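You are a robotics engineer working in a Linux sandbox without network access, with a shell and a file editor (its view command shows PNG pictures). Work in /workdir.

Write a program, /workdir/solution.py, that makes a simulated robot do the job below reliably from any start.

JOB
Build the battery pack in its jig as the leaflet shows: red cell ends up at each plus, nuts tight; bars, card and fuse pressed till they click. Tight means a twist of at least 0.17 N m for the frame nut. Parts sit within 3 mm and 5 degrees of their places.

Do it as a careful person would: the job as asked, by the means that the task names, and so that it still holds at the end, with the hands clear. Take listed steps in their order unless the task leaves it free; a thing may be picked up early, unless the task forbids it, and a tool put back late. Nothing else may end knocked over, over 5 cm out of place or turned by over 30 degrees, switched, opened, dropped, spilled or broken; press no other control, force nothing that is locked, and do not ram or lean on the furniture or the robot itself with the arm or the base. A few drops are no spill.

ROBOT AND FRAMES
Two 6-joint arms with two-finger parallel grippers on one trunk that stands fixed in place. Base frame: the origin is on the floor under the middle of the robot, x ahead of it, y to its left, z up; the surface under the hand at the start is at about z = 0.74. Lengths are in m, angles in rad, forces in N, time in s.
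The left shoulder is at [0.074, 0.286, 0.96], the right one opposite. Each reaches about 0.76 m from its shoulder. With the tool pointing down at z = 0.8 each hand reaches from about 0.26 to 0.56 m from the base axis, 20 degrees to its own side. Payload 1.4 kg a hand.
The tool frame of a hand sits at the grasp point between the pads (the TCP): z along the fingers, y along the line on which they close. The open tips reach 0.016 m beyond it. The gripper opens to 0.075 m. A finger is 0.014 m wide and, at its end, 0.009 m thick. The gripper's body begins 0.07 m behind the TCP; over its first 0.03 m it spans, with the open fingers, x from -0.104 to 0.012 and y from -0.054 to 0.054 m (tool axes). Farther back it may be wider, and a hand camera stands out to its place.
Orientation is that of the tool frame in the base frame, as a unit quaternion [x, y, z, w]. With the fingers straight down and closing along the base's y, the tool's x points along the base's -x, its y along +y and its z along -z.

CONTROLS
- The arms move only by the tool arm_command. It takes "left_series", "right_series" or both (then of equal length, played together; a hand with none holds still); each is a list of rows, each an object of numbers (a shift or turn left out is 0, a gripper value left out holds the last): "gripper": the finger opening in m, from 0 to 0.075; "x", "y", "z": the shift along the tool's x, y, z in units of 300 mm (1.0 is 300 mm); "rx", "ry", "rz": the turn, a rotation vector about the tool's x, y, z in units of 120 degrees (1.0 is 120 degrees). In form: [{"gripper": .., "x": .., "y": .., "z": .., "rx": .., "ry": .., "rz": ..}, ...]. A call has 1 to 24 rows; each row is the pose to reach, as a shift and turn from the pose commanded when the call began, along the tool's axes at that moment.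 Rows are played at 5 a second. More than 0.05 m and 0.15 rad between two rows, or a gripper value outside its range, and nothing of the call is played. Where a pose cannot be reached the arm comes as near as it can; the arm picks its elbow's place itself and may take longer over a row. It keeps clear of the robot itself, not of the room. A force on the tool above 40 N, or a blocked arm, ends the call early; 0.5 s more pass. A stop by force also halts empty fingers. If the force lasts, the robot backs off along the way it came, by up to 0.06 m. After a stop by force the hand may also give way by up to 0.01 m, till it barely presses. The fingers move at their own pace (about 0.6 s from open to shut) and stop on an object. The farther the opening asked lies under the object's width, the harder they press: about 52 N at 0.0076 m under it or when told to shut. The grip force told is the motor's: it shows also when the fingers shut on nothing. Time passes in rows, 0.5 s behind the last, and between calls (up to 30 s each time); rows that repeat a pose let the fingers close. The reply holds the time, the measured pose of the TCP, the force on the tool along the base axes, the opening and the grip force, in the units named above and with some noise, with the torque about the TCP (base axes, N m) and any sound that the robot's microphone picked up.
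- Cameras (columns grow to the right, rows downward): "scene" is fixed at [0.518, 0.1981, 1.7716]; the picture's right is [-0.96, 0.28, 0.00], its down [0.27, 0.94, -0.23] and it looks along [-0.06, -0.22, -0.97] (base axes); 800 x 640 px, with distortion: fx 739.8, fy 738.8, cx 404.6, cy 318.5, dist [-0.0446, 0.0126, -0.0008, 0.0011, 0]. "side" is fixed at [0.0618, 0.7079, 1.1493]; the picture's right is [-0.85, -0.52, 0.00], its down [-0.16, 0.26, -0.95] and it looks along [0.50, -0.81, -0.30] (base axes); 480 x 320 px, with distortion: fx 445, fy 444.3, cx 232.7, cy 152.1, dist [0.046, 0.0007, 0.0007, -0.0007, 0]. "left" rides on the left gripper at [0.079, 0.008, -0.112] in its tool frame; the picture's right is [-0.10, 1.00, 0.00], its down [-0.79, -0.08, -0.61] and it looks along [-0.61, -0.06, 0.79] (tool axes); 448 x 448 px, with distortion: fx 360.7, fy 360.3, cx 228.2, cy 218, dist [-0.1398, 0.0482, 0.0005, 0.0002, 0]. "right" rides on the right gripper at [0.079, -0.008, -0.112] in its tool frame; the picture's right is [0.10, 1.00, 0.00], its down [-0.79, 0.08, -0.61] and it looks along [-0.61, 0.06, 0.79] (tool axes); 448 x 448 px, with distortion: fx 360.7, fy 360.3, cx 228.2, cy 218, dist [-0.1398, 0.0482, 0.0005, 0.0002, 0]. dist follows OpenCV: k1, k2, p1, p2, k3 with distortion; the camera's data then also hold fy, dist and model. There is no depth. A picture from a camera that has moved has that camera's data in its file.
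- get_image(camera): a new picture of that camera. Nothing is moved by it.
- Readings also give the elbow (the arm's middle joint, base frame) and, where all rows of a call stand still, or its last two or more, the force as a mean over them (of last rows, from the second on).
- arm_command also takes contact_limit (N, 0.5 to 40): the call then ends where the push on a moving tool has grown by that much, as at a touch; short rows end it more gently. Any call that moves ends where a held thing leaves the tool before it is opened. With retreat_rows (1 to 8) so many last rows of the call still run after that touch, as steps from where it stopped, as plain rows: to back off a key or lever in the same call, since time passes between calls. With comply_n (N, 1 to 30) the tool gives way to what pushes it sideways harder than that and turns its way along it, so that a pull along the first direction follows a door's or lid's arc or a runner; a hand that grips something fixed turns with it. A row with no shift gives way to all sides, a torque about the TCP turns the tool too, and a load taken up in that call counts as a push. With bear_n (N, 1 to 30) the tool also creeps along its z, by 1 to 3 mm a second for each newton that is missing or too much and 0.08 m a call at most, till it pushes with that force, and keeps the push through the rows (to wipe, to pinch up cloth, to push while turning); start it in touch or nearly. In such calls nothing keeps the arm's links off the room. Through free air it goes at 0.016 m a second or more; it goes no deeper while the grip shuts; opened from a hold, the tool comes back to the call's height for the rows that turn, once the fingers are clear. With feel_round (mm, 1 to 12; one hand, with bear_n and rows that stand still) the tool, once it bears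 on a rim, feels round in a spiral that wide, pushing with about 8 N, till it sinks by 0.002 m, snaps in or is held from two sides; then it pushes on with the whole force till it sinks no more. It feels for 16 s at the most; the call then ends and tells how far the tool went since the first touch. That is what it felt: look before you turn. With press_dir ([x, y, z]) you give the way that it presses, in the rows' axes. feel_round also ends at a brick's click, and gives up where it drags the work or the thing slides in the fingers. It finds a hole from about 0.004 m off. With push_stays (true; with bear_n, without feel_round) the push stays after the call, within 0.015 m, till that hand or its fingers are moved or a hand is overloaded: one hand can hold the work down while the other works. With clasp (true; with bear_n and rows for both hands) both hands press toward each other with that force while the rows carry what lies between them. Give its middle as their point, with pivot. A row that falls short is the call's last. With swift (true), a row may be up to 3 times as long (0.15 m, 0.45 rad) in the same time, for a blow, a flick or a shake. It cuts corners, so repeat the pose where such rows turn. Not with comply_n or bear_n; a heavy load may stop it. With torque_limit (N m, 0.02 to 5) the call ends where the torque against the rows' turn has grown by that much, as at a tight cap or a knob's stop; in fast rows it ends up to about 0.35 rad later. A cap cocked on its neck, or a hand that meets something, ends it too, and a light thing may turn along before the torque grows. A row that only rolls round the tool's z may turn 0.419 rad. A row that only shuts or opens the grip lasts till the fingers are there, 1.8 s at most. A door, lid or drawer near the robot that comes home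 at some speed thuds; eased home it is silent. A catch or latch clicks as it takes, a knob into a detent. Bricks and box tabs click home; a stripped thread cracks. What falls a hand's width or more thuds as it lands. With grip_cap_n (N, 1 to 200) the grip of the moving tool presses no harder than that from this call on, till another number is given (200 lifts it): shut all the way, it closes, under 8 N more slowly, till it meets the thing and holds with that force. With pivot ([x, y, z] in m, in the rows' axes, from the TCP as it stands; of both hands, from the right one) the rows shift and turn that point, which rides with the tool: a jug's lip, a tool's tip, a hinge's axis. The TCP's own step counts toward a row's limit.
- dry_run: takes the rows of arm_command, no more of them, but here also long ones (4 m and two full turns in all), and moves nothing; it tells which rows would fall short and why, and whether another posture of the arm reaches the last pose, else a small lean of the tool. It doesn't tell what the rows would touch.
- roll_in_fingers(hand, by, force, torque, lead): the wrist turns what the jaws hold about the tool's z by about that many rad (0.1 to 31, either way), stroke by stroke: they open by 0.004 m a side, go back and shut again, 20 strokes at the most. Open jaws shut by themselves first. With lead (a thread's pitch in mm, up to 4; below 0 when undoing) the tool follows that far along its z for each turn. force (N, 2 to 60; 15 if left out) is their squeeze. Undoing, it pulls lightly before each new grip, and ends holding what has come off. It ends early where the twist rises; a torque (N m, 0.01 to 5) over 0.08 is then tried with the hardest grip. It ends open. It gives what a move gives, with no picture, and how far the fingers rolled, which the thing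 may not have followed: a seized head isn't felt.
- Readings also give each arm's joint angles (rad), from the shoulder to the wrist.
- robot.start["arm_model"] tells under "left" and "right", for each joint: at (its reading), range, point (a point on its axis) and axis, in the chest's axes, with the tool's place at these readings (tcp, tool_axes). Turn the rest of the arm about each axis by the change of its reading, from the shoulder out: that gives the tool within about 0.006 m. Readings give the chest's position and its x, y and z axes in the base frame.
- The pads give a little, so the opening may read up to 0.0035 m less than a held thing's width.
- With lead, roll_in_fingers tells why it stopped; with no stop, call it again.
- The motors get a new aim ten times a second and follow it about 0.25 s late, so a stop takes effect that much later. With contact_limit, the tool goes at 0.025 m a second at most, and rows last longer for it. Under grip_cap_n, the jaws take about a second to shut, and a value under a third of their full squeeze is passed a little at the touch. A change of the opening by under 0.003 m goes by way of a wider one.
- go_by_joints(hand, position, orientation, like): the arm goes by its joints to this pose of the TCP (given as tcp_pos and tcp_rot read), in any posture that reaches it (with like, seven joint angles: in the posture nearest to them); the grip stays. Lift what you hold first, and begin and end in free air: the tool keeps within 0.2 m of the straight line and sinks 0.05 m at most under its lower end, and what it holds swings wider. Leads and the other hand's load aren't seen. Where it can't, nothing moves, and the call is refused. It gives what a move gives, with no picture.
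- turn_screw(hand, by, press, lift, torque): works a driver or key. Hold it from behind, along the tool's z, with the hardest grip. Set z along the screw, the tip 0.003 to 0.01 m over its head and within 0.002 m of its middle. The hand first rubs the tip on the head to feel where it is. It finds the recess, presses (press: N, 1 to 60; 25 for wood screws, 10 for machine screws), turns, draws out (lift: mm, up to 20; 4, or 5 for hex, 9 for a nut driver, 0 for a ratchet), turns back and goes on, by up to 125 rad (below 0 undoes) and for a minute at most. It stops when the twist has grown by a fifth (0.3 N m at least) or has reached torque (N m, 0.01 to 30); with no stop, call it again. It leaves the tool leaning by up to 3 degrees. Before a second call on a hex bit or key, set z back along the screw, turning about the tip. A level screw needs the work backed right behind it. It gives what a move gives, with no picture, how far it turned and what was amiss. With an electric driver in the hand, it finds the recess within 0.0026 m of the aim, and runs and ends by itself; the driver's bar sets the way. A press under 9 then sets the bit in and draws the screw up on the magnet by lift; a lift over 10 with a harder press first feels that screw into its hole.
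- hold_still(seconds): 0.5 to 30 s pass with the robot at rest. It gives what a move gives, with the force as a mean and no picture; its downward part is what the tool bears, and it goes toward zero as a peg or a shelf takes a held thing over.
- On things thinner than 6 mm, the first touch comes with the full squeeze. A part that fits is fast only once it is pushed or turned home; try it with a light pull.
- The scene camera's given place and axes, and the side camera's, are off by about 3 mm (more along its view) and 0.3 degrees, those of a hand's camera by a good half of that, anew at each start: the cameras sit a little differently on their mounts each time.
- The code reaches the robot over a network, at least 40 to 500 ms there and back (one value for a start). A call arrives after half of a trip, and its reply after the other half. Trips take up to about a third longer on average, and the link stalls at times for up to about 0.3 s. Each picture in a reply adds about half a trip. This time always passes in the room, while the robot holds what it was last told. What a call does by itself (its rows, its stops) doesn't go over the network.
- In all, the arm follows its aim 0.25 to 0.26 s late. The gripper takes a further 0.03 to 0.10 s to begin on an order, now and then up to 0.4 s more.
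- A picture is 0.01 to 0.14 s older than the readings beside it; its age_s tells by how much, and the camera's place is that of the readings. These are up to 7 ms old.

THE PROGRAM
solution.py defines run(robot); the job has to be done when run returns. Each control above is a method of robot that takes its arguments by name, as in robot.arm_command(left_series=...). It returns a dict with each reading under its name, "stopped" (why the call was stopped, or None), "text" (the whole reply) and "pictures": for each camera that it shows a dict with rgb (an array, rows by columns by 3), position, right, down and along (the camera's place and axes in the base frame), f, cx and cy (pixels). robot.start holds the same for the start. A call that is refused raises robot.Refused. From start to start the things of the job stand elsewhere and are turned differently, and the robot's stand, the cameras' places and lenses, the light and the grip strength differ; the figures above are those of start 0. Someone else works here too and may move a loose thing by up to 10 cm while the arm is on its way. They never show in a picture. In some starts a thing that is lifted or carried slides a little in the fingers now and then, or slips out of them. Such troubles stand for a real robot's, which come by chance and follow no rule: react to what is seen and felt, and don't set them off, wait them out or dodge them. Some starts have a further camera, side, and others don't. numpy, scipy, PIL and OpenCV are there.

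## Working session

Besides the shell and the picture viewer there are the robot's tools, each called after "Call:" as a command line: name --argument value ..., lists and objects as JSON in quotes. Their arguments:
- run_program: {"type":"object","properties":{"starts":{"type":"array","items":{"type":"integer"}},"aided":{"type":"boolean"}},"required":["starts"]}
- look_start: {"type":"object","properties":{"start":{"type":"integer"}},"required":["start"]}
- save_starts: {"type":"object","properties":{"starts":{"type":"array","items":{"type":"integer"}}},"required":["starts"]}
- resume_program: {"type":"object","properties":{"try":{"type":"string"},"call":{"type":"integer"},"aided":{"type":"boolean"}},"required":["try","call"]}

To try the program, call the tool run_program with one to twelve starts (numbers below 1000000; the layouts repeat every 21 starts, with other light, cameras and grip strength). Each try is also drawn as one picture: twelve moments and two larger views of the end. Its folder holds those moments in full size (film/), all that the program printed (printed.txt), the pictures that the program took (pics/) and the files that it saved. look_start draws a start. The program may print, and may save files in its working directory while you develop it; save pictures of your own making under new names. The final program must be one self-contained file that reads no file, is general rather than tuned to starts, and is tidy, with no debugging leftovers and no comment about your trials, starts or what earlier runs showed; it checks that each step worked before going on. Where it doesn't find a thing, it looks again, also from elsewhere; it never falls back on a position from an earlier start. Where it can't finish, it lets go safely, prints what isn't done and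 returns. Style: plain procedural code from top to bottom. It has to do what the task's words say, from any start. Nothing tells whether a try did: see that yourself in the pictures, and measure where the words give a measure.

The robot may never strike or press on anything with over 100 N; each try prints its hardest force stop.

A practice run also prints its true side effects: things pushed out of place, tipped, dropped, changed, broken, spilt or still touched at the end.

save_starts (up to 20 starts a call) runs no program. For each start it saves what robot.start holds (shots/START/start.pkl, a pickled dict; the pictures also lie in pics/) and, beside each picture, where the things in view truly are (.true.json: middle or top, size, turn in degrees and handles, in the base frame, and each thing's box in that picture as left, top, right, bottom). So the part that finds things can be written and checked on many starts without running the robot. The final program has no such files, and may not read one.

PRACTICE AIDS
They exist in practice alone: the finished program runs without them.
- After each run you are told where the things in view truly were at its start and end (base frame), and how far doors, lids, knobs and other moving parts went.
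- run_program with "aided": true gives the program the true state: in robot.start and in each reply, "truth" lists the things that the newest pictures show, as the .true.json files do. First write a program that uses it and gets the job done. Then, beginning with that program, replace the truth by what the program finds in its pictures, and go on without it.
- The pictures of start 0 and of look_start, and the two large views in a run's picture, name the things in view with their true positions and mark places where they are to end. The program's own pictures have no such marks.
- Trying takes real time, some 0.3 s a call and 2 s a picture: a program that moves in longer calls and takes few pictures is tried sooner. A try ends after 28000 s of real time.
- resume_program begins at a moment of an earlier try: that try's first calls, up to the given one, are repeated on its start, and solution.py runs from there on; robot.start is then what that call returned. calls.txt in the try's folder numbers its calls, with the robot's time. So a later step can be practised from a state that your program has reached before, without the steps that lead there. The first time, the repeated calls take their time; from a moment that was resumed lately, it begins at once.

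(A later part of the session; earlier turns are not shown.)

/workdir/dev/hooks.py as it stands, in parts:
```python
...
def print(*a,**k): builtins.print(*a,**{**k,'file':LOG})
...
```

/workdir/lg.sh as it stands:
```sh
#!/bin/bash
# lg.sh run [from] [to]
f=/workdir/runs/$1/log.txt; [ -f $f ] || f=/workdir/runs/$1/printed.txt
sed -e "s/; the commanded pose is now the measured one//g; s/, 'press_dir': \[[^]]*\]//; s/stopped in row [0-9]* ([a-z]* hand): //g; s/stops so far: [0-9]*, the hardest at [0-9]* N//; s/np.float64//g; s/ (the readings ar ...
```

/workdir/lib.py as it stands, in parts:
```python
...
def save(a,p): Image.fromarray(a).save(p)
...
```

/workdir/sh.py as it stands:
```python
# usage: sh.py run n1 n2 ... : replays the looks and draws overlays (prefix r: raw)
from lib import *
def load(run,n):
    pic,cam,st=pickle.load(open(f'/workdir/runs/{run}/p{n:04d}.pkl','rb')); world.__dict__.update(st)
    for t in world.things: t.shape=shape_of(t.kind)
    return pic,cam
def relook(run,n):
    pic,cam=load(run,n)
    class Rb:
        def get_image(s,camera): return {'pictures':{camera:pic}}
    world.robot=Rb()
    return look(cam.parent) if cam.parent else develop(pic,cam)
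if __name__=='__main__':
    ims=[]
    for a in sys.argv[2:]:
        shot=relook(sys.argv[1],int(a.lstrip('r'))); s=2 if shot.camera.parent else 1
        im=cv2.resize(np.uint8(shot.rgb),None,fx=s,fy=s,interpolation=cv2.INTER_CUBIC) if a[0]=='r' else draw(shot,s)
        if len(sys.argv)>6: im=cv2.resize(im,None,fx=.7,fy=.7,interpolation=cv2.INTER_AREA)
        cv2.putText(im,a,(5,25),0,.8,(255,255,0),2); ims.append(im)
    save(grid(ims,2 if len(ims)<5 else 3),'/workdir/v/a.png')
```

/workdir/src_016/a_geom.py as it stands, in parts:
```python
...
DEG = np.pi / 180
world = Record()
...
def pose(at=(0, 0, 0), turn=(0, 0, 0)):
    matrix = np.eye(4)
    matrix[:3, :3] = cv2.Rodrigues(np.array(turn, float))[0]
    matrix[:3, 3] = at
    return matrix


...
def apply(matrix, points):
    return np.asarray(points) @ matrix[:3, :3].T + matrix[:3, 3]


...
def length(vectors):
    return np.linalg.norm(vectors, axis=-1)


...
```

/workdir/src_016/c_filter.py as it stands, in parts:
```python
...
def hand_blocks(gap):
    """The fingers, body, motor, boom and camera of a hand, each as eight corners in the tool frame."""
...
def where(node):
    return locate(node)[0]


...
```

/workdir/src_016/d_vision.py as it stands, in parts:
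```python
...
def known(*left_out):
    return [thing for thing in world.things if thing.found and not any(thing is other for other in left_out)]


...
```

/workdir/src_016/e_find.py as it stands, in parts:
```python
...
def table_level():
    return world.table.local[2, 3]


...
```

```bash
cd /workdir; W=230 ./lg.sh 014_start9 | grep -A3 "bear_n\|PICK\|roll" | grep -v "look\|^--" | grep "bear_n\|PICK\|roll\|out" | head -90
```

```text
PICK holder left at[508.3 217.0 742.6] cost 0.3 legs 1 pitch 15/15 pad[0 0 11.0]
PICK plus cell left at[332.1 -126.1 742.0] cost 0.5 legs 1 pitch 15/15 pad[0.0 0 56.0]
  53 t124 l n10 d[0.0 0 0] got[0.4 -0.4 -15.2] F[-3.0 1.5 8.2] gap16.5 {'bear_n': 8, 'feel_round': 3}   [0.0008, 0002, 0]
PICK plus cell left at[537.6 36.7 742.5] cost 0.9 legs 1 pitch 22/23 pad[0.0 0 56.0]
  76 t168 l n10 d[0 0 0] got[-0.6 -2.7 -16.7] F[-2.8 2.2 7.7] gap16.4 {'bear_n': 8, 'feel_round': 3}   [0.0006, 0004, 0001]
PICK plus cell right at[554.7 -98.9 747.1] cost 1.2 legs 1 pitch 30/30 pad[0 0 56.0]
  100 t219 r n10 d[0.0 0 0] got[-1.6 0 -18.3] F[2.2 1.1 7.6] gap16.4 {'bear_n': 8, 'feel_round': 3}   [0002, 0011, 0005]
PICK plus cell right at[612.2 -140.3 743.4] cost 1.8 legs 1 pitch 30/30 pad[0.0 0 56.0]
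  121 t248 r n10 d[0 0 0] got[-0.7 2.7 -16.4] F[-0.7 -2.0 4.0] gap16.7 {'bear_n': 8, 'feel_round': 3} SANK  [0.0004, 0007, 0141] SANK
PICK minus cell right at[500.2 -99.1 747.1] cost 1.2 legs 1 pitch 22/22 pad[0 0 56.0]
  145 t293 r n10 d[0 0 0] got[1.9 -2.6 -19.7] F[1.8 1.8 8.1] gap16.5 {'bear_n': 8, 'feel_round': 3}   [0.0003, 0006, 0]
PICK minus cell right at[500.1 -49.3 747.0] cost 1.1 legs 1 pitch 23/22 pad[0 0 56.0]
  165 t321 r n10 d[0.0 0 0] got[-0.3 2.3 -15.6] F[-0.2 0.7 2.6] gap16.7 {'bear_n': 8, 'feel_round': 3} SANK  [0.001, 0008, 0136] SANK
PICK minus cell right at[554.5 -148.5 747.1] cost 0.9 legs 1 pitch 23/22 pad[0.0 0 56.0]
  186 t364 r n10 d[0.0 0 0] got[1.6 -0.5 -17.7] F[1.2 0 8.3] gap16.8 {'bear_n': 8, 'feel_round': 3}   [0.0007, 0003, 0]
PICK minus cell left at[555.0 0.5 746.8] cost 1.5 legs 1 pitch 30/30 pad[0 0 56.0]
  211 t405 l n10 d[0.0 0 0] got[-0.2 -4.2 -14.9] F[1.4 -1.9 1.9] gap17.0 {'bear_n': 8, 'feel_round': 3} SANK  [0001, 003, 014] SANK
PICK frame left at[596.3 209.3 742.7] cost 3.2 legs 1 pitch 30/30 pad[0 0 11.0]
  236 t451 l n10 d[0.0 0 0] got[0.0 -1.2 -31.7] F[-3.3 4.1 9.6] gap29.0 {'bear_n': 8, 'feel_round': 3}   [0.0007, 0001, 0005]
PICK nut left at[321.0 226.9 742.9] cost 0.4 legs 1 pitch 0/0 pad[0 0 10.0]
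  257 t496 l n10 d[0.0 0 0] got[-0.8 -2.8 -10.7] F[0.9 1.0 9.1] gap21.1 {'bear_n': 8, 'feel_round': 3}   [0.0005, 0, 0012]
  259 t571 roll l n0 d got[-5.8 0.4 -1.9] F[0.9 -1.0 -0.6] gap74.9 {'hand': 'left', 'by': 12, 'force': 15, 'torque': 0.25, 'lead': 1.5}  fingers rolled: 9.599 strokes: 4
  260 t634 roll l n0 d got[2.4 -0.3 -2.0] F[2.4 -0.8 -0.7] gap54.8 {'hand': 'left', 'by': 12, 'force': 15, 'torque': 0.25, 'lead': 1.5}  fingers rolled: 12.008 strokes: 5
  261 t694 roll l n0 d got[0.4 1.2 -2.4] F[-0.6 -0.7 0.2] gap54.8 {'hand': 'left', 'by': 12, 'force': 15, 'torque': 0.25, 'lead': 1.5}  fingers rolled: 12.008 strokes: 5
  262 t764 roll l n0 d got[1.0 1.5 -0.1] F[-2.0 0.6 0.2] gap74.5 {'hand': 'left', 'by': 12, 'force': 15, 'torque': 0.25, 'lead': 1.5} the twist at the wrist rose to the torque asked for fingers rolled: 3.944 strokes: 4 stopped: th
PICK nut left at[403.0 235.4 743.1] cost 1.1 legs 1 pitch 0/0 pad[0.0 0 10.0]
  282 t806 l n10 d[0 0 0] got[-2.0 -1.8 -1.9] F[2.8 0.2 10.9] gap21.3 {'bear_n': 8, 'feel_round': 3}   [0001, 0004, 0]
  284 t830 roll l n0 d got[3.6 7.1 -15.2] F[-4.4 2.5 -0.1] gap5.3 {'hand': 'left', 'by': 12, 'force': 15, 'torque': 0.25, 'lead': 1.5} the grip shut on nothing heard: thud fingers rolled: 3.491 strokes: 2 stopped: the grip shut on
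PICK blue bar left at[453.1 -16.3 743.1] cost 3.6 legs 1 pitch 0/0 pad[0.0 0 15.0]
  304 t857 l n10 d[0.0 0 0] got[1.2 1.7 -5.3] F[3.0 -4.3 6.3] gap14.6 {'bear_n': 25, 'feel_round': 3} SANK  [0.0002, 0005, 0009] heard: snap SANK
PICK yellow bar right at[398.4 -279.8 743.3] cost 9.9 legs 2 pitch 23/22 pad[0.0 0 15.0]
PICK yellow bar left at[340.1 -139.5 744.4] cost 2.5 legs 1 pitch 0/0 pad[0.0 0 15.0]
  356 t932 l n10 d[0 0 0] got[-0.3 2.4 -3.5] F[-0.1 0.4 2.1] gap14.6 {'bear_n': 25, 'feel_round': 3} SANK  [0.0002, 0028, 004] heard: snap SANK
PICK red bar left at[426.2 298.7 743.5] cost 1.0 legs 1 pitch 0/0 pad[0 0 15.0]
  378 t965 l n10 d[0.0 0 0] got[-0.2 3.5 -5.0] F[0.7 -0.5 2.6] gap14.3 {'bear_n': 25, 'feel_round': 3} SANK  [0.0001, 0004, 0007] heard: snap SANK
PICK card right at[501.2 -226.2 747.3] cost 4.2 legs 1 pitch 27/30 pad[-3.0 0 30.0]
  407 t1016 r n10 d[0 0 0] got[-0.3 0.4 -7.4] F[-0.3 -2.0 6.8] gap58.4 {'bear_n': 25, 'feel_round': 3}   [0.0003, 0015, 0018]
PICK fuse right at[380.5 -177.3 747.8] cost 16.5 legs 2 pitch 15/15 pad[-5.5 0 22.0]
PICK fuse right at[320.4 -275.2 747.8] cost 7.2 legs 1 pitch -30/60 pad[-5.5 0 22.0]
  456 t1079 r n10 d[0 0 0] got[4.5 -0.1 -13.9] F[-0.6 0.1 2.0] gap27.5 {'bear_n': 25, 'feel_round': 3} SANK right hand out of reach, approached as far as the arm can: row 10 (row 10: the arm would meet the robot's body; short by 0
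```

```bash
cd /workdir; W=220 ./lg.sh 019_start44 | grep -A200 "PICK fuse" | grep -v "dry" | head -90; cat p1.py; cat lib.py
```

```text
PICK fuse right at[443.9 -239.1 740.7] cost 17.0 legs 2 pitch 8/8 pad[-5.5 0 22.0]
  309 t427 r n13 d[87.3 -269.7 -26.5] got[90.5 -268.0 -23.7] F[-0.1 -0.6 1.2] gap43.2   
  310 look r hand [0.5 -1.3 -0.7 0.1 0.2 0.2] 
  311 t429 r n4 d[-4.5 0.6 -24.2] got[-6.0 0.7 -23.7] F[-2.7 -1.3 1.0] gap43.2   
  312 look r hand [0.3 -0.6 0.5 0 0.1 0.2] 
  313 t431 r n4 d[1.2 0.3 -20.1] got[0.7 0.8 -19.7] F[0.0 -0.5 1.0] gap43.2   
  314 t432 r n2 d[0.3 -0.8 -0.4] got[0.0 -0.7 -1.1] F[-2.4 -0.4 1.9] gap43.2   
  315 t433 r n3 d[0 0 0] got[0.5 0.3 -0.3] F[-2.8 -1.1 1.4] gap27.6   
  316 t435 r n4 d[0.4 -0.1 40.7] got[-0.2 -0.7 37.7] F[0.3 -0.5 -1.7] gap27.6   
  317 t438 r n13 d[-103.2 -12.8 -14.6] got[-102.2 -11.3 -13.9] F[0.1 0.3 1.1] gap27.6   
  318 look r hand [-0.5 0.6 -0.4 -0.1 0.1 -0.1] fuse 0.90/0.83[-1.4 0.1 -0.4 0.1 2.2 0.1]
  319 t440 r n3 d[-2.2 -2.2 -17.0] got[-2.6 -2.8 -15.7] F[-0.9 0 1.0] gap27.6   
  320 t441 r n2 d[0.5 0.7 -1.2] got[1.2 -0.1 -1.5] F[0.1 0.3 2.1] gap27.6   
  321 t442 r n2 d[-0.6 0.8 0.3] got[0.1 1.2 0.1] F[-1.6 0.6 0] gap27.6   
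  322 look r hand [0.5 -0.6 0.4 0 0.2 0.2] fuse 0.91/0.85[-0.1 0 0.1 0 -0.5 0]
  323 t444 r n2 d[0.0 -0.3 -4.7] got[-0.7 0.4 -3.7] F[-1.5 -1.0 1.3] gap27.6   
  324 t445 r n3 d[0 0 0] got[0.0 -0.3 -0.6] F[-1.6 0.3 1.4] gap34.8   
  325 t447 r n4 d[0.4 0 40.6] got[0.3 0.3 38.4] F[0.3 -0.5 -1.3] gap34.8   
  326 look r hand [-0.5 -0.5 0.1 -0.1 0 0.1] fuse 0.95/0.87[0.6 0.9 -0.6 1.0 0.8 -0.3]
PICK fuse right at[326.5 -273.5 741.3] cost 8.3 legs 1 pitch -31/59 pad[-5.5 0 22.0]
  329 t454 r n24 d[-13.9 5.6 -0.2] got[-13.6 6.5 1.4] F[0.6 -0.4 1.3] gap42.4   
  330 t455 r n3 d[0.8 0.2 -3.3] got[1.3 -0.3 -3.7] F[0.7 2.1 -1.8] gap42.4   
  331 look r hand [-0.7 0.3 0.6 0.1 0.2 0] fuse 0.78/0.76[0.5 0.1 -0.3 0.4 0.1 0.1]
  332 t457 r n4 d[0.0 -1.1 -21.0] got[1.1 -1.6 -20.1] F[-1.3 0.2 1.2] gap42.4   
  333 look r hand [-1.8 0.4 -0.7 0.2 -0.2 -0.2] fuse 0.80/0.78[0.6 0.3 0.2 0.3 0.1 0.1]
  334 t460 r n4 d[-0.3 -1.1 -21.8] got[0.8 -1.9 -9.1] F[-2.3 -0.7 9.4] gap42.8  FORCE 43 N  FORCE 43 N
TROUBLE the right arm was stopped: FORCE 43 N
  335 t461 l n2 d[0 0 0] got[0.0 0 0] F[0.0 -0.5 0.6] gap62.6   
  336 t462 r n4 d[0.6 0 40.6] got[-0.7 -1.6 38.0] F[-0.2 0.6 -1.0] gap41.2   
PICK fuse right at[326.2 -273.8 740.1] cost 17.2 legs 2 pitch -1/0 pad[-5.5 0 22.0]
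  339 t469 r n6 d[6.9 -1.8 -4.1] got[8.3 -1.1 -4.5] F[-0.6 -0.1 -0.9] gap43.2   
  340 look r hand [-1.5 0.7 -0.9 0.1 0.2 0] fuse 0.97/0.95[-0.1 0.3 1.2 -0.3 -0.2 -0.3]
  341 t471 r n4 d[-1.2 -0.5 -20.5] got[-0.8 -1.8 -19.2] F[-0.5 -0.6 1.1] gap43.2   
  342 look r hand [-1.3 0.3 0.1 0.1 0.1 0.1] 
  343 t473 r n4 d[0.4 0.3 -21.0] got[1.5 2.0 -20.9] F[-0.4 0.5 1.1] gap43.2   
  344 t474 r n2 d[-1.2 -1.3 0.1] got[-1.6 -1.6 -0.7] F[0.8 0.6 0.5] gap43.2   
  345 t476 r n3 d[0 0 0] got[0.1 0.5 0.1] F[0.5 -0.5 0.7] gap27.8   
  346 t477 r n4 d[0.5 -0.1 40.5] got[0.2 -0.2 39.0] F[1.0 0.7 -1.4] gap27.8   
  347 t479 r n5 d[5.6 -84.2 -18.0] got[6.0 -85.4 -17.6] F[-0.6 0.1 1.8] gap27.8   
  348 look r hand [-1.2 0.7 -0.4 0.1 -0.1 -0.1] fuse 0.95/0.94[-0.3 0.1 -0.3 0.2 -0.1 0.1]
  349 t481 r n3 d[0.3 0.8 -16.3] got[0 0.5 -16.1] F[0.1 0.3 0.1] gap27.8   
  350 look r hand [0.1 1.1 0.3 0 0.1 0.1] fuse 0.89/0.93[0.0 0 0 0 0.2 0]
  351 t482 r n2 d[1.7 0.9 -4.8] got[2.3 1.9 -4.3] F[-2.2 -0.7 0.8] gap27.8   
  352 t484 r n2 d[-1.0 -1.1 -0.4] got[-1.2 -1.0 -0.8] F[1.6 0.2 0.5] gap27.8   
  353 t485 r n3 d[0.0 0 0] got[0.7 -0.4 0.1] F[-0.6 -0.2 0.6] gap34.7   
  354 t487 r n4 d[0.4 -0.1 40.4] got[1.3 -0.1 39.1] F[1.3 0.7 -1.2] gap34.7   
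  355 look r hand [-1.1 0.5 -0.2 0 0 -0.2] fuse 0.98/0.95[0.0 0.4 0.3 0 -0.2 -0.5]
from lib import *
class Rb:
    def dry_run(self,**k): return {'text':'every row'}
for k in map(int,sys.argv[1:]):
    world.__dict__.update(pickle.load(open(f'v/w{k}.pkl','rb'))); world.robot=Rb()
    done=[]; out=[]; t0=time.time()
    pit=lambda M:round(np.arctan2(-M[2,0],-M[2,2])/DEG)
    for s in leaflet_steps():
        c=[t for t in known(*done) if t.kind==s.kind]
        if not c: out.append(s.kind+' MISSING'); continue
        t=c[0]
        for n in range(4):
            p=choose_leg(c,s)
            if p: break
            try: arm,tool,shift=plan_drag(t)
            except Trouble as e: out.append(str(e)); break
            M=where(t)@tool; out.append(f'DRAG {s.kind} {where(t)[:2,3].round()} {arm.name} {shift[:2].round()} p{pit(M)} y{np.arctan2(-M[1,0],-M[0,0])/DEG:.0f}'); t.local=pose(shift)@t.local
        if p:
            t=p.thing
            if p.cost>4: out.append(f"{s.kind} {''.join('LR'[l[2]] for l in p.legs)} {p.cost:.0f} p{pit(where(t)@p.grip)}/{pit(pose_of(p.spot)@p.grip)}"+(f" roll{(where(t)@p.grip)[2,1]*57:.0f}" if abs((where(t)@p.grip)[2,1])>.08 else ''))
        done.append(t); settle(t,first(s.base),s.local,np.zeros(6))
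    print(k,where(first('jig'))[:2,3].round(),f'{time.time()-t0:.0f}s',' | '.join(out),flush=True)
import pickle,time,sys,os,glob
def source(parts):
    return ''.join(open(f'/workdir/src/{p}.py').read() for p in parts)
PARTS=['a_geom','col']+sorted(os.path.basename(p)[:-3] for p in glob.glob('/workdir/src/[b-y]_*.py'))
for p in PARTS: exec(compile(open(f'/workdir/src/{p}.py').read(),p+'.py','exec'))
from PIL import Image
np.set_printoptions(linewidth=200,suppress=True,precision=2)
def save(a,p): Image.fromarray(a).save(p)
def grid(ims,n):
    h=max(i.shape[0] for i in ims); w=max(i.shape[1] for i in ims)
    out=np.zeros((h*((len(ims)+n-1)//n),w*n,3),np.uint8)
    for k,i in enumerate(ims): out[(k//n)*h:(k//n)*h+i.shape[0],(k%n)*w:(k%n)*w+i.shape[1]]=i
    return out
def getviews(run):
    L,s=pickle.load(open(f'/workdir/runs/{run}/log.pkl','rb')); V=[]
    for l in L:
        if 'pic' in l[2]:
            c=dict(l[2]['pic']); c['name']=l[1]['camera']; c['state']=l[2]['state']; V.append(c)
    return V,s
def logged(c):
    for a in world.arms:
        note_pose(a,camera_pose(c)@np.linalg.inv(a.mount) if a.name==c['name'] else read_pose(c['state'],a.name)); a.gap=1000*c['state'][a.name+'_finger_gap']
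    return develop(c,world.scene if c['name']=='scene' else [a for a in world.arms if a.name==c['name']][0].camera)
def draw(shot,s=2,extra=()):
    im=cv2.resize(np.uint8(shot.rgb),None,fx=s,fy=s,interpolation=cv2.INTER_CUBIC)
    cs,_=cv2.findContours(cv2.resize(shot.mask,None,fx=s,fy=s),cv2.RETR_LIST,cv2.CHAIN_APPROX_NONE); cv2.drawContours(im,cs,-1,(0,255,255),1)
    pl=placed(known())+list(extra)
    if pl:
        sg=in_sight(shot,where(shot.camera),pl,pl)
        for p in pixels_of(shot,sg.edges[:,:3]): cv2.circle(im,tuple(np.round(((p+.5)*s-.5)*16).astype(int)),9,(255,0,255),-1,cv2.LINE_AA,4)
    return im
def logrun(k): return getviews(f'008_start{k}' if k<12 else f'009_start{k}')
```

```bash
cd /workdir; export OMP_NUM_THREADS=1; ls runs/019_start44/ | tr '\n' ' ' | cut -c1-1500; echo; grep -v "^ " runs/019_start44/printed.txt | tail -20; python sh.py 019_start44 327 333 r333 331
```

```text
calls.txt film film.png log.txt p0003.pkl p0005.pkl p0007.pkl p0009.pkl p0012.pkl p0014.pkl p0016.pkl p0017.pkl p0020.pkl p0022.pkl p0027.pkl p0029.pkl p0035.pkl p0038.pkl p0039.pkl p0043.pkl p0045.pkl p0051.pkl p0053.pkl p0061.pkl p0064.pkl p0071.pkl p0076.pkl p0085.pkl p0089.pkl p0098.pkl p0102.pkl p0110.pkl p0113.pkl p0122.pkl p0126.pkl p0133.pkl p0136.pkl p0147.pkl p0151.pkl p0162.pkl p0166.pkl p0177.pkl p0180.pkl p0188.pkl p0191.pkl p0202.pkl p0206.pkl p0216.pkl p0221.pkl p0226.pkl p0232.pkl p0237.pkl p0243.pkl p0248.pkl p0255.pkl p0261.pkl p0266.pkl p0273.pkl p0279.pkl p0286.pkl p0291.pkl p0296.pkl p0303.pkl p0306.pkl p0307.pkl p0310.pkl p0312.pkl p0318.pkl p0322.pkl p0326.pkl p0327.pkl p0331.pkl p0333.pkl p0337.pkl p0340.pkl p0342.pkl p0348.pkl p0350.pkl p0355.pkl pics printed.txt solution.py 
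```

View /workdir/v/a.png

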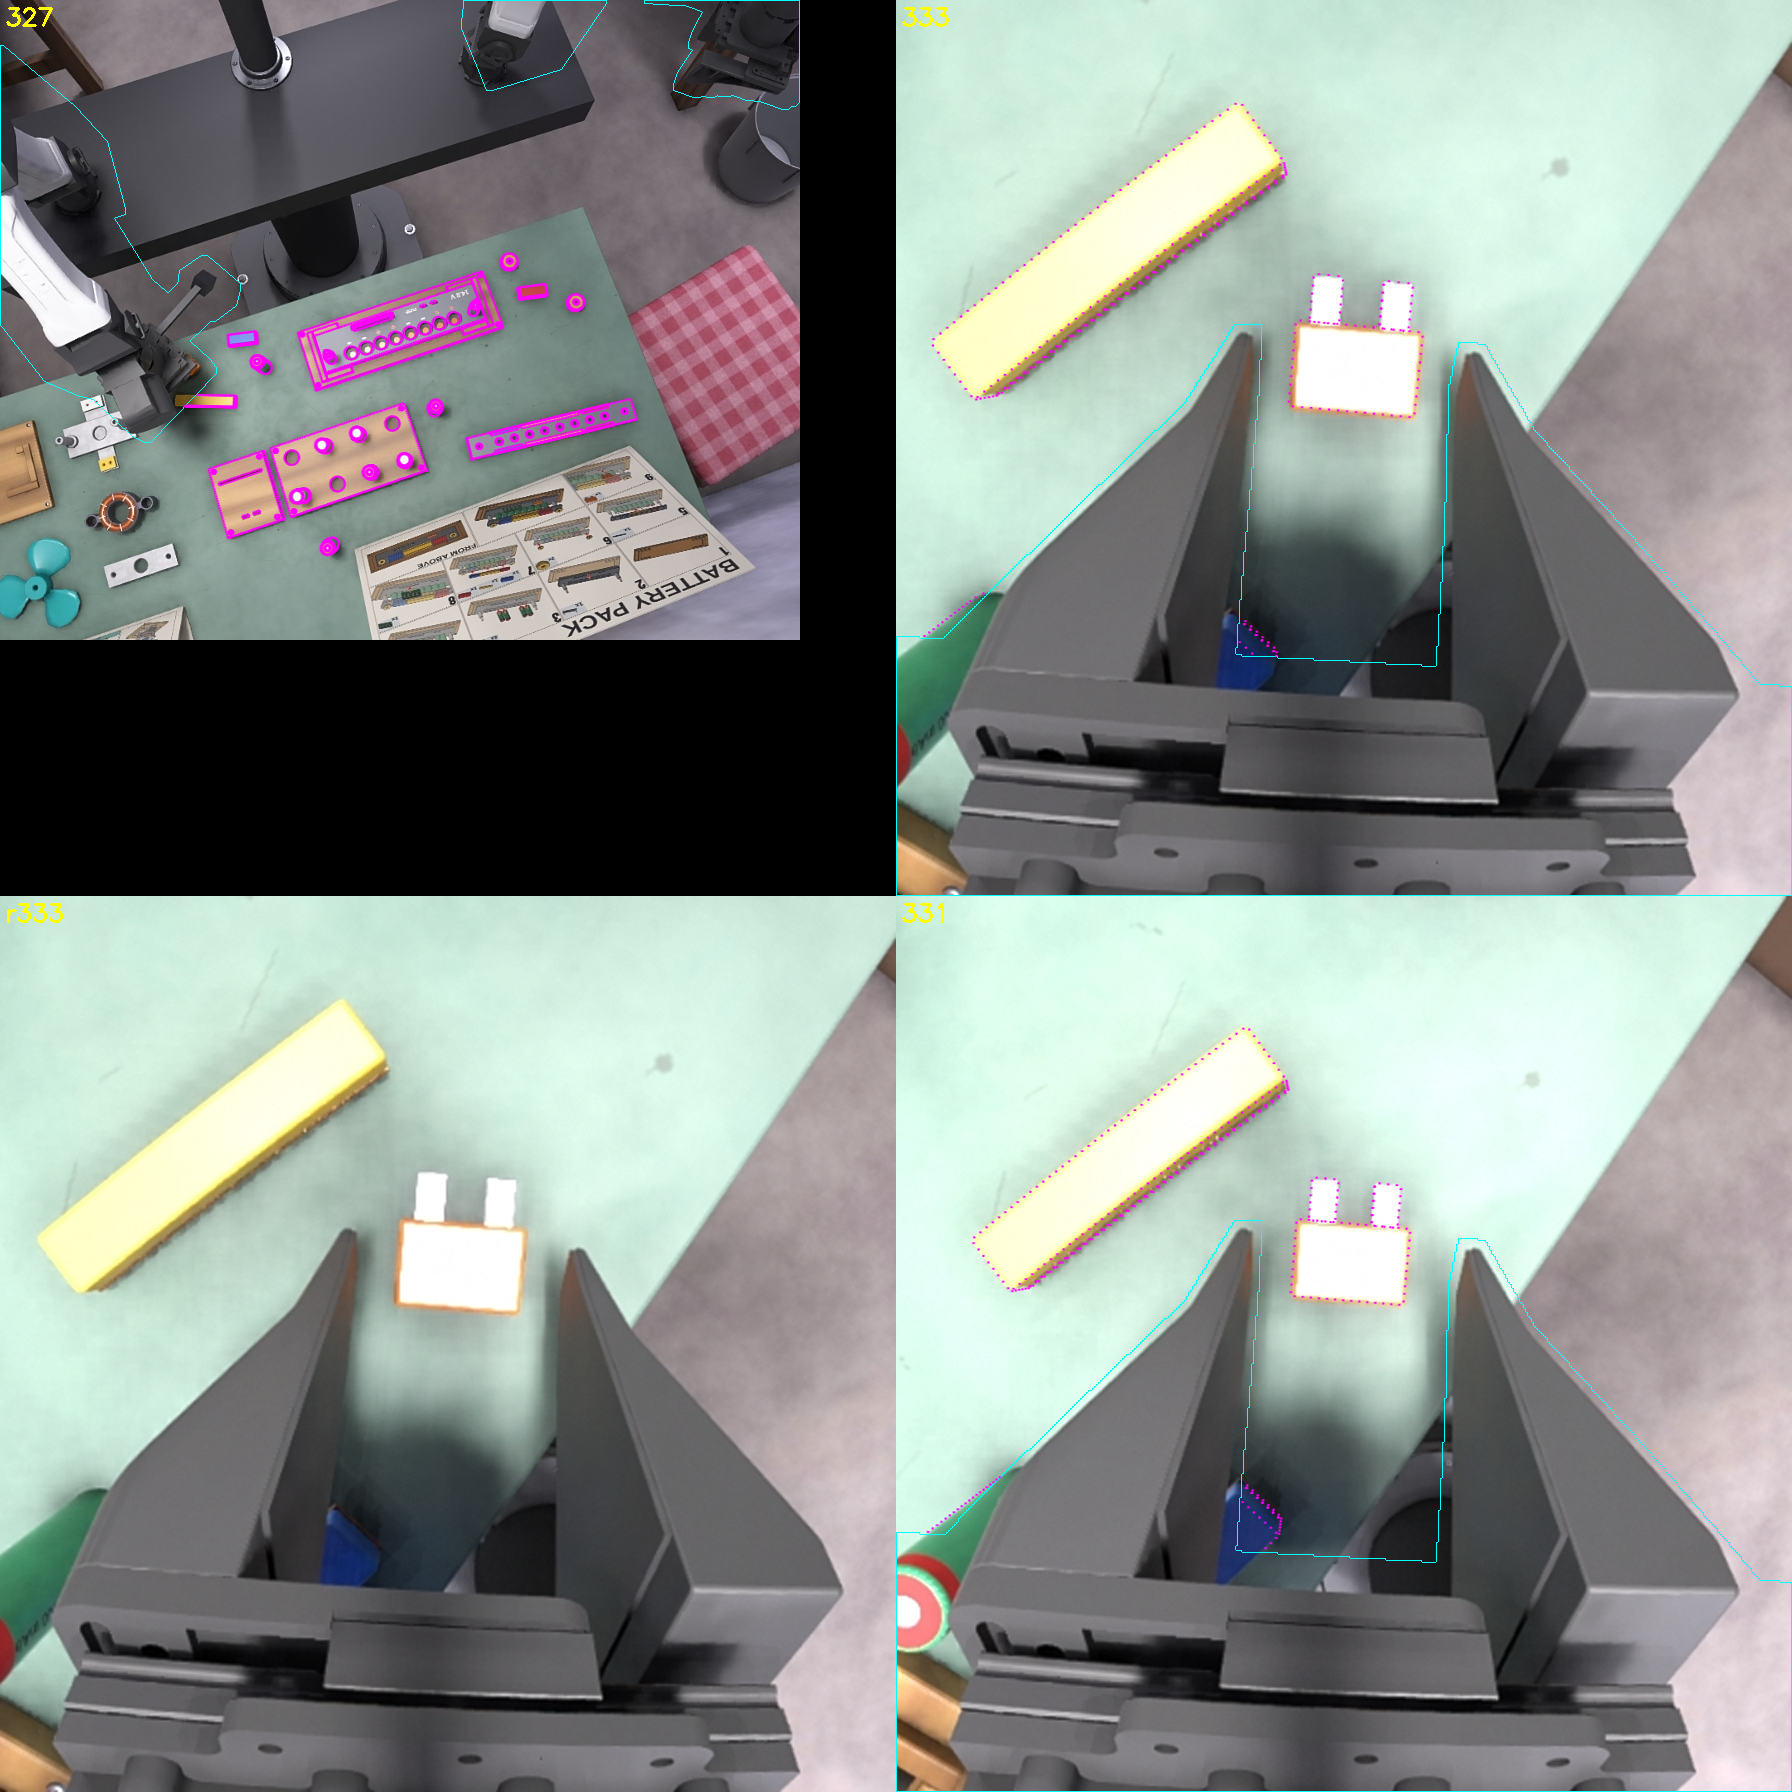

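```bash
cd /workdir; export OMP_NUM_THREADS=1; W=200 ./lg.sh 018_start23 | grep -B8 -A3 "FORCE 4" | grep -v dry | head -40; cat > t6.py <<'E'
from sh import *
run,n=sys.argv[1],int(sys.argv[2]); got=np.array(eval(sys.argv[3]))
relook(run,n); arm=world.arms[1]
H=pose(got)@where(arm); print('hand',H[:3,3],'above table',H[2,3]-table_level(),'pitch',np.arctan2(-H[2,0],-H[2,2])/DEG)
for t in known():
    if length(where(t)[:2,3]-H[:2,3])<200 and t.shape.radius<60:
        c=apply(where(t),t.shape.corners[0]); c=c[c[:,2]>c[:,2].max()-1]; c=c[::max(1,len(c)//4)]
        print(t.kind,apply(np.linalg.inv(H),c).round().tolist())
print('lowest of blocks',[round(apply(H,b)[:,2].min()-table_level()) for b in hand_blocks(arm.gap)])
print(arm.limits)
E
python t6.py 019_start44 333 "[0.8,-1.9,-9.1]"
```

```text
  210 look r hand [-1.3 1.5 0.3 -0.4 -0.4 0.4] fuse 0.94/0.85[0.2 0.3 -0.7 0.2 0.8 0.1]
PICK fuse right at[328.9 -294.1 737.6] cost 7.8 legs 1 pitch -31/59 pad[-5.5 0 22.0]
  213 t366 r n24 d[-12.2 4.8 -1.5] got[-12.8 5.3 -1.0] F[-0.1 0.4 0.7] gap34.8  
  214 t367 r n3 d[0 -0.5 -2.9] got[0.5 -1.0 -3.1] F[0.7 -0.1 1.5] gap34.8  
  215 look r hand [0.1 -0.5 -1.5 0.2 0.3 0.6] fuse 0.70/0.78[0.6 1.0 -0.3 -0.3 0.1 0]
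  216 t370 r n4 d[0.7 -1.1 -22.2] got[1.0 -2.6 -21.1] F[0.2 0.4 1.0] gap34.8  
  217 look r hand [-0.8 0.2 -0.8 -0.1 0 -0.1] fuse 0.75/0.79[0.3 0.4 0.2 -0.3 0.1 -0.1]
  218 t372 r n4 d[-0.2 0.1 -21.6] got[1.9 -3.3 -6.2] F[-2.6 1.7 7.1] gap36.1  FORCE 46 N  FORCE 46 N
hand [ 314.1  -251.34  765.38] above table 28.41860580830405 pitch -30.287698046635434
yellow bar [[35.0, -19.0, 34.0], [45.0, -29.0, 40.0], [-3.0, -93.0, 13.0], [-13.0, -83.0, 7.0]]
plus cell [[-36.0, -93.0, -63.0], [-47.0, -89.0, -69.0], [-44.0, -77.0, -67.0], [-33.0, -80.0, -61.0]]
blue bar [[-63.0, -13.0, -23.0], [-54.0, -25.0, -17.0], [-80.0, -51.0, -32.0], [-89.0, -39.0, -38.0]]
fuse [[2.0, -14.0, 26.0], [-15.0, -14.0, 16.0], [2.0, 15.0, 26.0], [-15.0, 15.0, 16.0]]
lowest of blocks [13, 19, 25, 29, 29, 13, 19, 24, 28, 28, 33, 76, 123, 163]
[[-2.58 -1.54  0.03 -1.54  0.03 -2.06]
 [ 3.02  2.06  3.05  1.54  3.11  2.06]]
```

```bash
cd /workdir; export OMP_NUM_THREADS=1; python t6.py 018_start23 217 "[1.9,-3.3,-6.2]"; cat dev/side.py; grep -l "FORCE\|passed its limit" runs/01[4-9]*/log.txt runs/01[4-9]*/printed.txt 2>/dev/null; ls v | tr '\n' ' ' | cut -c1-1500
```

```text
hand [ 315.95 -275.42  764.35] above table 30.83811329327102 pitch -30.977944122000615
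yellow bar [[-16.0, -108.0, 7.0], [-27.0, -98.0, 1.0], [20.0, -34.0, 29.0], [31.0, -44.0, 35.0]]
plus cell [[-49.0, -108.0, -69.0], [-59.0, -105.0, -75.0], [-56.0, -92.0, -73.0], [-46.0, -96.0, -67.0]]
blue bar [[-94.0, -66.0, -39.0], [-103.0, -55.0, -45.0], [-77.0, -28.0, -29.0], [-68.0, -40.0, -24.0]]
fuse [[-2.0, -15.0, 27.0], [-19.0, -15.0, 17.0], [-2.0, 14.0, 27.0], [-19.0, 14.0, 17.0]]
lowest of blocks [15, 21, 26, 30, 30, 15, 21, 26, 30, 30, 34, 77, 124, 166]
[[-2.58 -1.54  0.03 -1.54  0.03 -2.06]
 [ 3.02  2.06  3.05  1.54  3.11  2.06]]
def run(robot):
    robot=Spy(robot)
    set_up(robot); get_bearings()
    room=room_around()
    for thing in [t for t in known() if t.kind in('red bar','yellow bar','nut','card','fuse','blue bar')]+[first('plus cell'),first('minus cell')]:
        mid=apply(where(thing),thing.shape.middle); got=[]
        cands=[(yaw,p) for p in(60,50,40,30,20) for yaw in range(-180,180,15)]
        tools=np.array([pointing_down(mid,y*DEG,p*DEG)@pose((-28,0,-22)) for y,p in cands])
        cr=crowding(tools,np.full(len(tools),69),room)
        for arm in world.arms:
            c=cr+strain(arm,tools)+strain(arm,raised(tools,40))+np.array([(60-p)/6 for y,p in cands])+100*(body_room(tools)<190)
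            for k in np.argsort(c):
                if c[k]<12 and all(abs(cands[k][0]-y)>=45 for y,_,_ in got) and len(got)<3: got.append((cands[k][0],arm,tools[k]))
        for y,arm,tool in got:
            print('VIEW',thing.kind,y,arm.name,round(np.arctan2(-tool[2,0],-tool[2,2])/DEG))
            try:
                travel(arm,raised(tool,40),75); go(arm,tool); look(arm); go(arm,raised(tool,40))
            except Exception as e: print(e)
    look_from_above()
runs/017_start22/log.txt
runs/018_start23/log.txt
runs/019_start44/log.txt
runs/016_start21/printed.txt
runs/016_start23/printed.txt
runs/016_start24/printed.txt
runs/016_start38/printed.txt
runs/018_start23/printed.txt
a.png b.png ba.pkl ba2.pkl bb1.pkl bbA.pkl bbB.pkl bbC.pkl bbD.pkl cs1.pkl cs2.pkl cs3.pkl det0.png det1.png det10.png det11.png det12.png det13.png det14.png det15.png det16.png det17.png det18.png det19.png det2.png det3.png det4.png det5.png det6.png det7.png det8.png det9.png dry.pkl leaf.png mask_left.npy mask_right.npy o1.png o1.txt o2.png o2.txt orth.pkl sc0.png sc1.png sc2.png sc3.png sc4.png t2a.txt t2b.txt w0.pkl w1.pkl w10.pkl w11.pkl w12.pkl w13.pkl w14.pkl w15.pkl w16.pkl w17.pkl w18.pkl w19.pkl w2.pkl w3.pkl w4.pkl w5.pkl w6.pkl w7.pkl w8.pkl w9.pkl 
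```

```bash
cd /workdir; export OMP_NUM_THREADS=1; python - <<'E'
from lib import *
a=np.array(Image.open('start0/pics/000_side.png').convert('RGB'))
print(a.shape)
im=cv2.resize(np.uint8(255*(a/255.)**.6),None,fx=3,fy=3,interpolation=cv2.INTER_CUBIC); save(im,'v/a.png')
E
for r in 016_start24 016_start38 017_start22 016_start23; do echo $r; W=200 ./lg.sh $r | grep -v dry | grep -B4 "FORCE [0-9]" | grep -v "look" | head -14; done
```

```text
(320, 480, 3)
016_start24
      out 0.7 card [-1.1 0.5 0.5] [-0.2 2.6 0]
      from [-1.1 0.5 0.5]
  101 t237 r n10 d[0.0 0 0] got[2.5 -1.4 -5.9] F[-8.9 -5.0 27.6] gap58.9 {'bear_n': 28}  heard: snap
      to   [1.3 -1.3 -5.3]
  102 t238 r n3 d[0 0 0] got[0.5 2.2 -0.9] F[-1.4 -0.6 4.9] gap72.6  FORCE 40 N heard: pop  FORCE 40 N
016_start38
  394 t838 r n4 d[-0.3 1.5 -22.1] got[-0.5 1.8 -21.8] F[-0.4 0 1.0] gap42.4  
  396 t840 r n4 d[0.3 -1.2 -20.6] got[2.6 5.3 -4.2] F[-5.1 -5.2 29.5] gap42.1  
  397 t841 r n3 d[-2.1 -6.6 -16.3] got[-0.4 3.7 6.1] F[-1.9 -1.4 13.0] gap42.2  FORCE 44 N  FORCE 44 N
the right arm was stopped: FORCE 44 N
--
  407 t860 r n4 d[1.0 1.4 -21.4] got[1.1 1.3 -22.6] F[-0.1 0 1.4] gap42.8   
  409 t861 r n3 d[0.5 -1.2 -19.0] got[4.5 4.5 -2.6] F[-5.3 -4.3 28.7] gap41.9   
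  410 t862 r n3 d[-3.8 -5.7 -16.3] got[-0.4 3.8 7.1] F[-3.1 -1.1 12.9] gap42.6  FORCE 48 N  FORCE 48 N
the right arm was stopped: FORCE 48 N
--
      out -6.4 fuse [6.2 1.4 -6.6] [0.5 -0.8 -0.3]
      from [6.2 1.4 -6.6]
  438 t907 r n10 d[0 0 0] got[12.2 1.9 -5.8] F[-12.5 -3.2 25.6] gap27.5 {'bear_n': 28}  
      to   [21.7 2.7 -11.1]
017_start22
  54 t118 r n3 d[0.0 0 -1.5] got[-0.3 -0.2 -0.5] F[-10.6 -2.9 34.1] gap0.0  
     e [0.8 1.9 -8.8] read [-0.9 -1.8 -5.8] dq [ -5.73  20.42   7.46 -35.22 -16.62   9.95]
  55 t119 r n3 d[0.0 0 -1.5] got[0.2 -0.1 -0.2] F[-12.9 -4.7 34.2] gap0.0  
     e [0.6 2.0 -10.1] read [-0.7 -1.9 -6.0] dq [ -5.24  21.89  11.97 -43.18 -15.95  14.06]
  56 t120 r n3 d[0.0 0 -1.5] got[1.9 2.6 5.8] F[-5.4 -2.0 13.8] gap13.9  FORCE 41 N  FORCE 41 N
016_start23
      out 1.4 card [-2.3 0.3 1.2] [0.0 3.9 -0.1]
      from [-2.3 0.3 1.2]
  74 t176 r n10 d[0 0 0] got[0.9 -0.2 -6.4] F[-8.9 -4.5 27.9] gap58.7 {'bear_n': 28} 
      to   [-0.8 -0.5 -5.0]
  75 t177 r n3 d[0.0 0 0] got[1.0 2.9 -3.0] F[-1.5 -1.6 3.1] gap71.0  FORCE 40 N  FORCE 40 N
```

View /workdir/v/a.png

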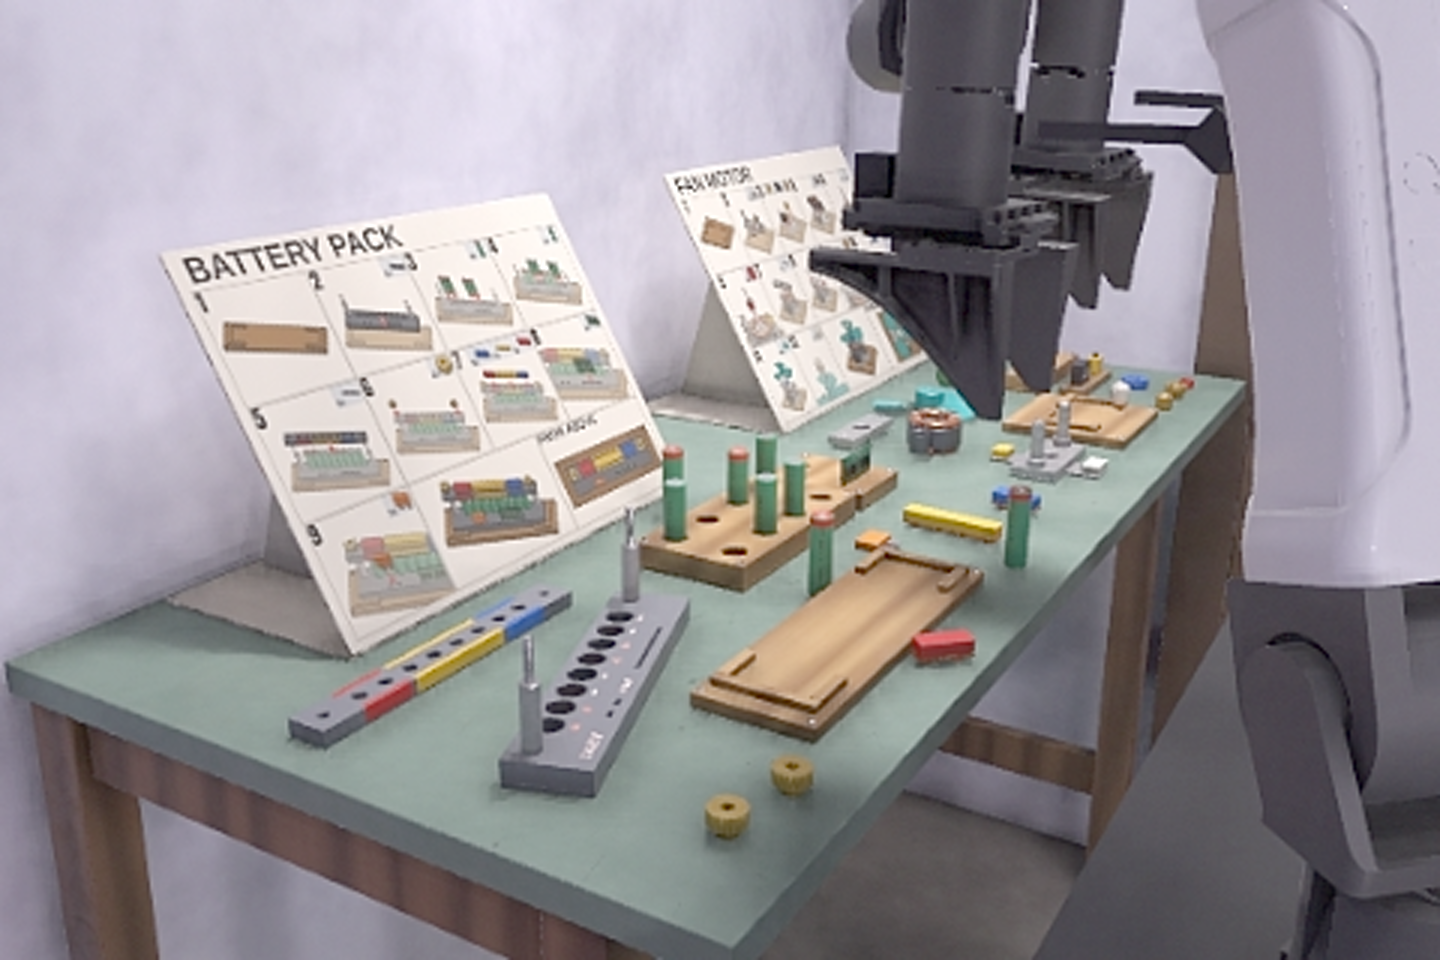

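```bash
cd /workdir; export OMP_NUM_THREADS=1; for r in 014_start9 016_start21 016_start23 016_start24 016_start30 016_start38 018_start21 018_start26 019_start21 019_start23 019_start26; do echo $r; W=200 ./lg.sh $r | grep -A16 "PICK fuse.*legs 1" | grep "PICK\|look" | head -5; done
```

```text
014_start9
PICK fuse right at[320.4 -275.2 747.8] cost 7.2 legs 1 pitch -30/60 pad[-5.5 0 22.0]
  438 look r hand [-1.4 0.3 -0.9 0.3 0.1 0.2] fuse 0.79/0.53[0.3 1.3 -2.2 0.1 0 0.1]
  441 look r hand [-1.0 0.6 -0.2 0.1 0.3 0.1] 
  450 look r hand [-0.5 -0.7 1.2 0.1 0.3 0.3] yellow bar!! 0.67/0.11 card!! 0.25/0.68 fuse 0.97/0.47[-0.5 0.1 -1.6 0.2 2.2 0.1] nut!! 0.50/0.30
  452 look r hand [-0.6 -0.1 -0.3 0.1 0.2 0] yellow bar!! 0.62/0.11 card!! 0.43/0.61 blue bar 0.76/0.92[8.9 -2.7 -0.2 -0.2 -0.2 -3.9] fuse 0.98/0.42[0.6 0 0 0 -0.4 0]
016_start21
PICK fuse right at[363.3 -385.6 742.8] cost 6.6 legs 1 pitch -29/59 pad[-5.5 0 22.0]
  140 look r hand [0.2 1.5 -1.1 -0.4 -0.1 0.1] blue bar 0.81/0.95[-0.4 0 0 0 0 -0.2] fuse 0.70/0.58[0.3 1.0 -1.0 0.5 -0.2 0]
  142 look r hand [-0.9 -2.1 -0.6 0 -0.1 0.3] fuse 0.80/0.63[0.3 -0.7 0.3 0 -0.1 -0.2]
  151 look r hand [-0.8 -1.3 0.2 0.1 0 0.1] holder 0.82/0.25[1.3 0 0.2 0.1 0 -0.1] card 0.89/0.69[1.2 -0.1 0.3 0 0.1 0.1] fuse 0.96/0.91[-0.1 0.1 0.1 0.2 0.8 0.1]
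  154 look r hand [0.1 -0.4 0 0.1 -0.1 0.1] fuse 0.94/0.76[-0.2 0 0 0 0.8 0]
016_start23
016_start24
016_start30
PICK fuse right at[312.7 -147.5 741.7] cost 9.4 legs 1 pitch -21/67 pad[-5.5 0 22.0]
  382 look r hand [-0.6 1.3 0.4 -0.2 -0.3 -0.2] fuse 0.78/0.82[0.3 -0.2 -0.8 -0.5 -0.1 -0.1]
  384 look r hand [0.9 0.2 0.4 0 0.1 -0.1] 
  390 look r hand [0.6 0.5 -0.4 0 0.1 -0.1] fuse 0.86/0.78[0.5 0 0.2 0 -3.1 0.1]
  393 look r hand [0.2 0.4 -0.4 0 0.1 -0.1] fuse 0.93/0.76[0.5 0 0.2 -0.1 -1.0 0.1]
016_start38
PICK fuse right at[320.0 -265.2 745.0] cost 6.6 legs 1 pitch -36/52 pad[-5.5 0 22.0]
  393 look r hand [-0.1 0.5 -0.6 -0.1 0 0] fuse 0.82/0.77[-0.1 -1.0 -2.6 -0.9 0.5 -0.5]
  395 look r hand [0.6 0.2 -0.1 0 0.1 0.1] 
PICK fuse right at[319.1 -262.8 745.1] cost 7.2 legs 1 pitch -37/52 pad[-5.5 0 22.0]
  406 look r hand [0.7 0.3 -0.4 -0.1 0 0] fuse 0.70/0.79[0.2 -0.4 -0.9 0.6 0.2 -0.2]
018_start21
PICK fuse right at[360.5 -305.2 742.1] cost 6.4 legs 1 pitch -22/67 pad[-5.5 0 22.0]
  294 look r hand [0.3 -1.7 0.1 0.1 0.5 0.3] fuse 0.70/0.65[0.8 -2.4 -1.3 -0.1 -0.3 0]
  296 look r hand [-0.1 0.6 -0.2 -0.3 -0.1 -0.3] 
  303 look r hand [-0.9 -0.6 -1.0 0.1 -0.1 -0.1] fuse 0.85/0.92[-0.6 0.1 0.3 0.4 -2.0 0]
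  307 look r hand [-0.4 -0.6 -0.1 -0.1 0 0.1] fuse 0.83/0.90[0.4 0 0.1 0.1 -1.2 0]
018_start26
PICK fuse right at[347.4 -300.0 744.2] cost 10.3 legs 1 pitch -23/67 pad[-5.5 0 22.0]
  184 look r hand [-1.2 -0.7 0.2 0.1 -0.2 0] fuse 0.77/0.87[0.0 0.4 -0.5 0.4 0 0]
  186 look r hand [0.1 1.2 0 0.1 0 -0.3] 
  193 look r hand [-2.1 -1.1 1.7 0.3 -0.3 0.1] card 0.85/0.75[0.6 -0.2 0.5 -0.1 0 0] fuse 0.88/0.82[1.8 0.1 -0.1 0 -5.5 0.1]
  197 look r hand [1.2 -0.1 0.1 0 -0.1 -0.1] holder 0.88/0.32[0.1 -0.7 -0.2 0 -0.1 -0.1] fuse 0.87/0.70[0.2 0 0.3 -0.1 -0.6 0]
019_start21
019_start23
PICK fuse right at[318.7 -326.9 737.5] cost 9.4 legs 1 pitch -23/67 pad[-5.5 0 22.0]
  294 look r hand [0.3 -0.6 -0.5 0.1 0.4 0.5] 
  296 look r hand [-1.0 -0.3 -0.5 0.1 0.2 0.1] 
  303 look r hand [1.9 -0.8 0.5 0.1 0.2 -0.4] card 0.76/0.75[0.0 -0.4 0.3 0.1 0 0] fuse 0.84/0.86[0.5 0.2 -0.5 0.5 -2.7 0.1]
  306 look r hand [0.5 -0.5 -0.1 0.1 0.1 -0.2] card 0.80/0.72[0.5 -0.1 0.1 0 0 0] fuse 0.89/0.82[1.0 0 0.3 0.1 -2.2 0]
019_start26
PICK fuse right at[347.2 -300.0 744.9] cost 10.3 legs 1 pitch -23/67 pad[-5.5 0 22.0]
  289 look r hand [-1.1 -0.6 -0.4 0.1 -0.2 0] fuse 0.82/0.87[0.0 0.4 -0.5 0.3 0 0]
  291 look r hand [-0.3 0.2 -0.4 -0.1 -0.1 -0.1] 
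  300 look r hand [-1.9 -1.2 1.0 0.3 -0.3 0] card 0.71/0.77[1.5 -0.8 0.3 0 0 0.1] fuse 0.85/0.80[1.0 0.1 0 0 -2.5 0.1]
  303 look r hand [0.5 0.3 0.1 -0.2 0.2 -0.1] holder 0.77/0.27[0.4 -0.5 0.1 0 -0.1 0] card 0.78/0.83[0.6 -0.1 0.1 0 0 0.1] fuse 0.80/0.72[-0.7 0 0 0 0.1 0]
```

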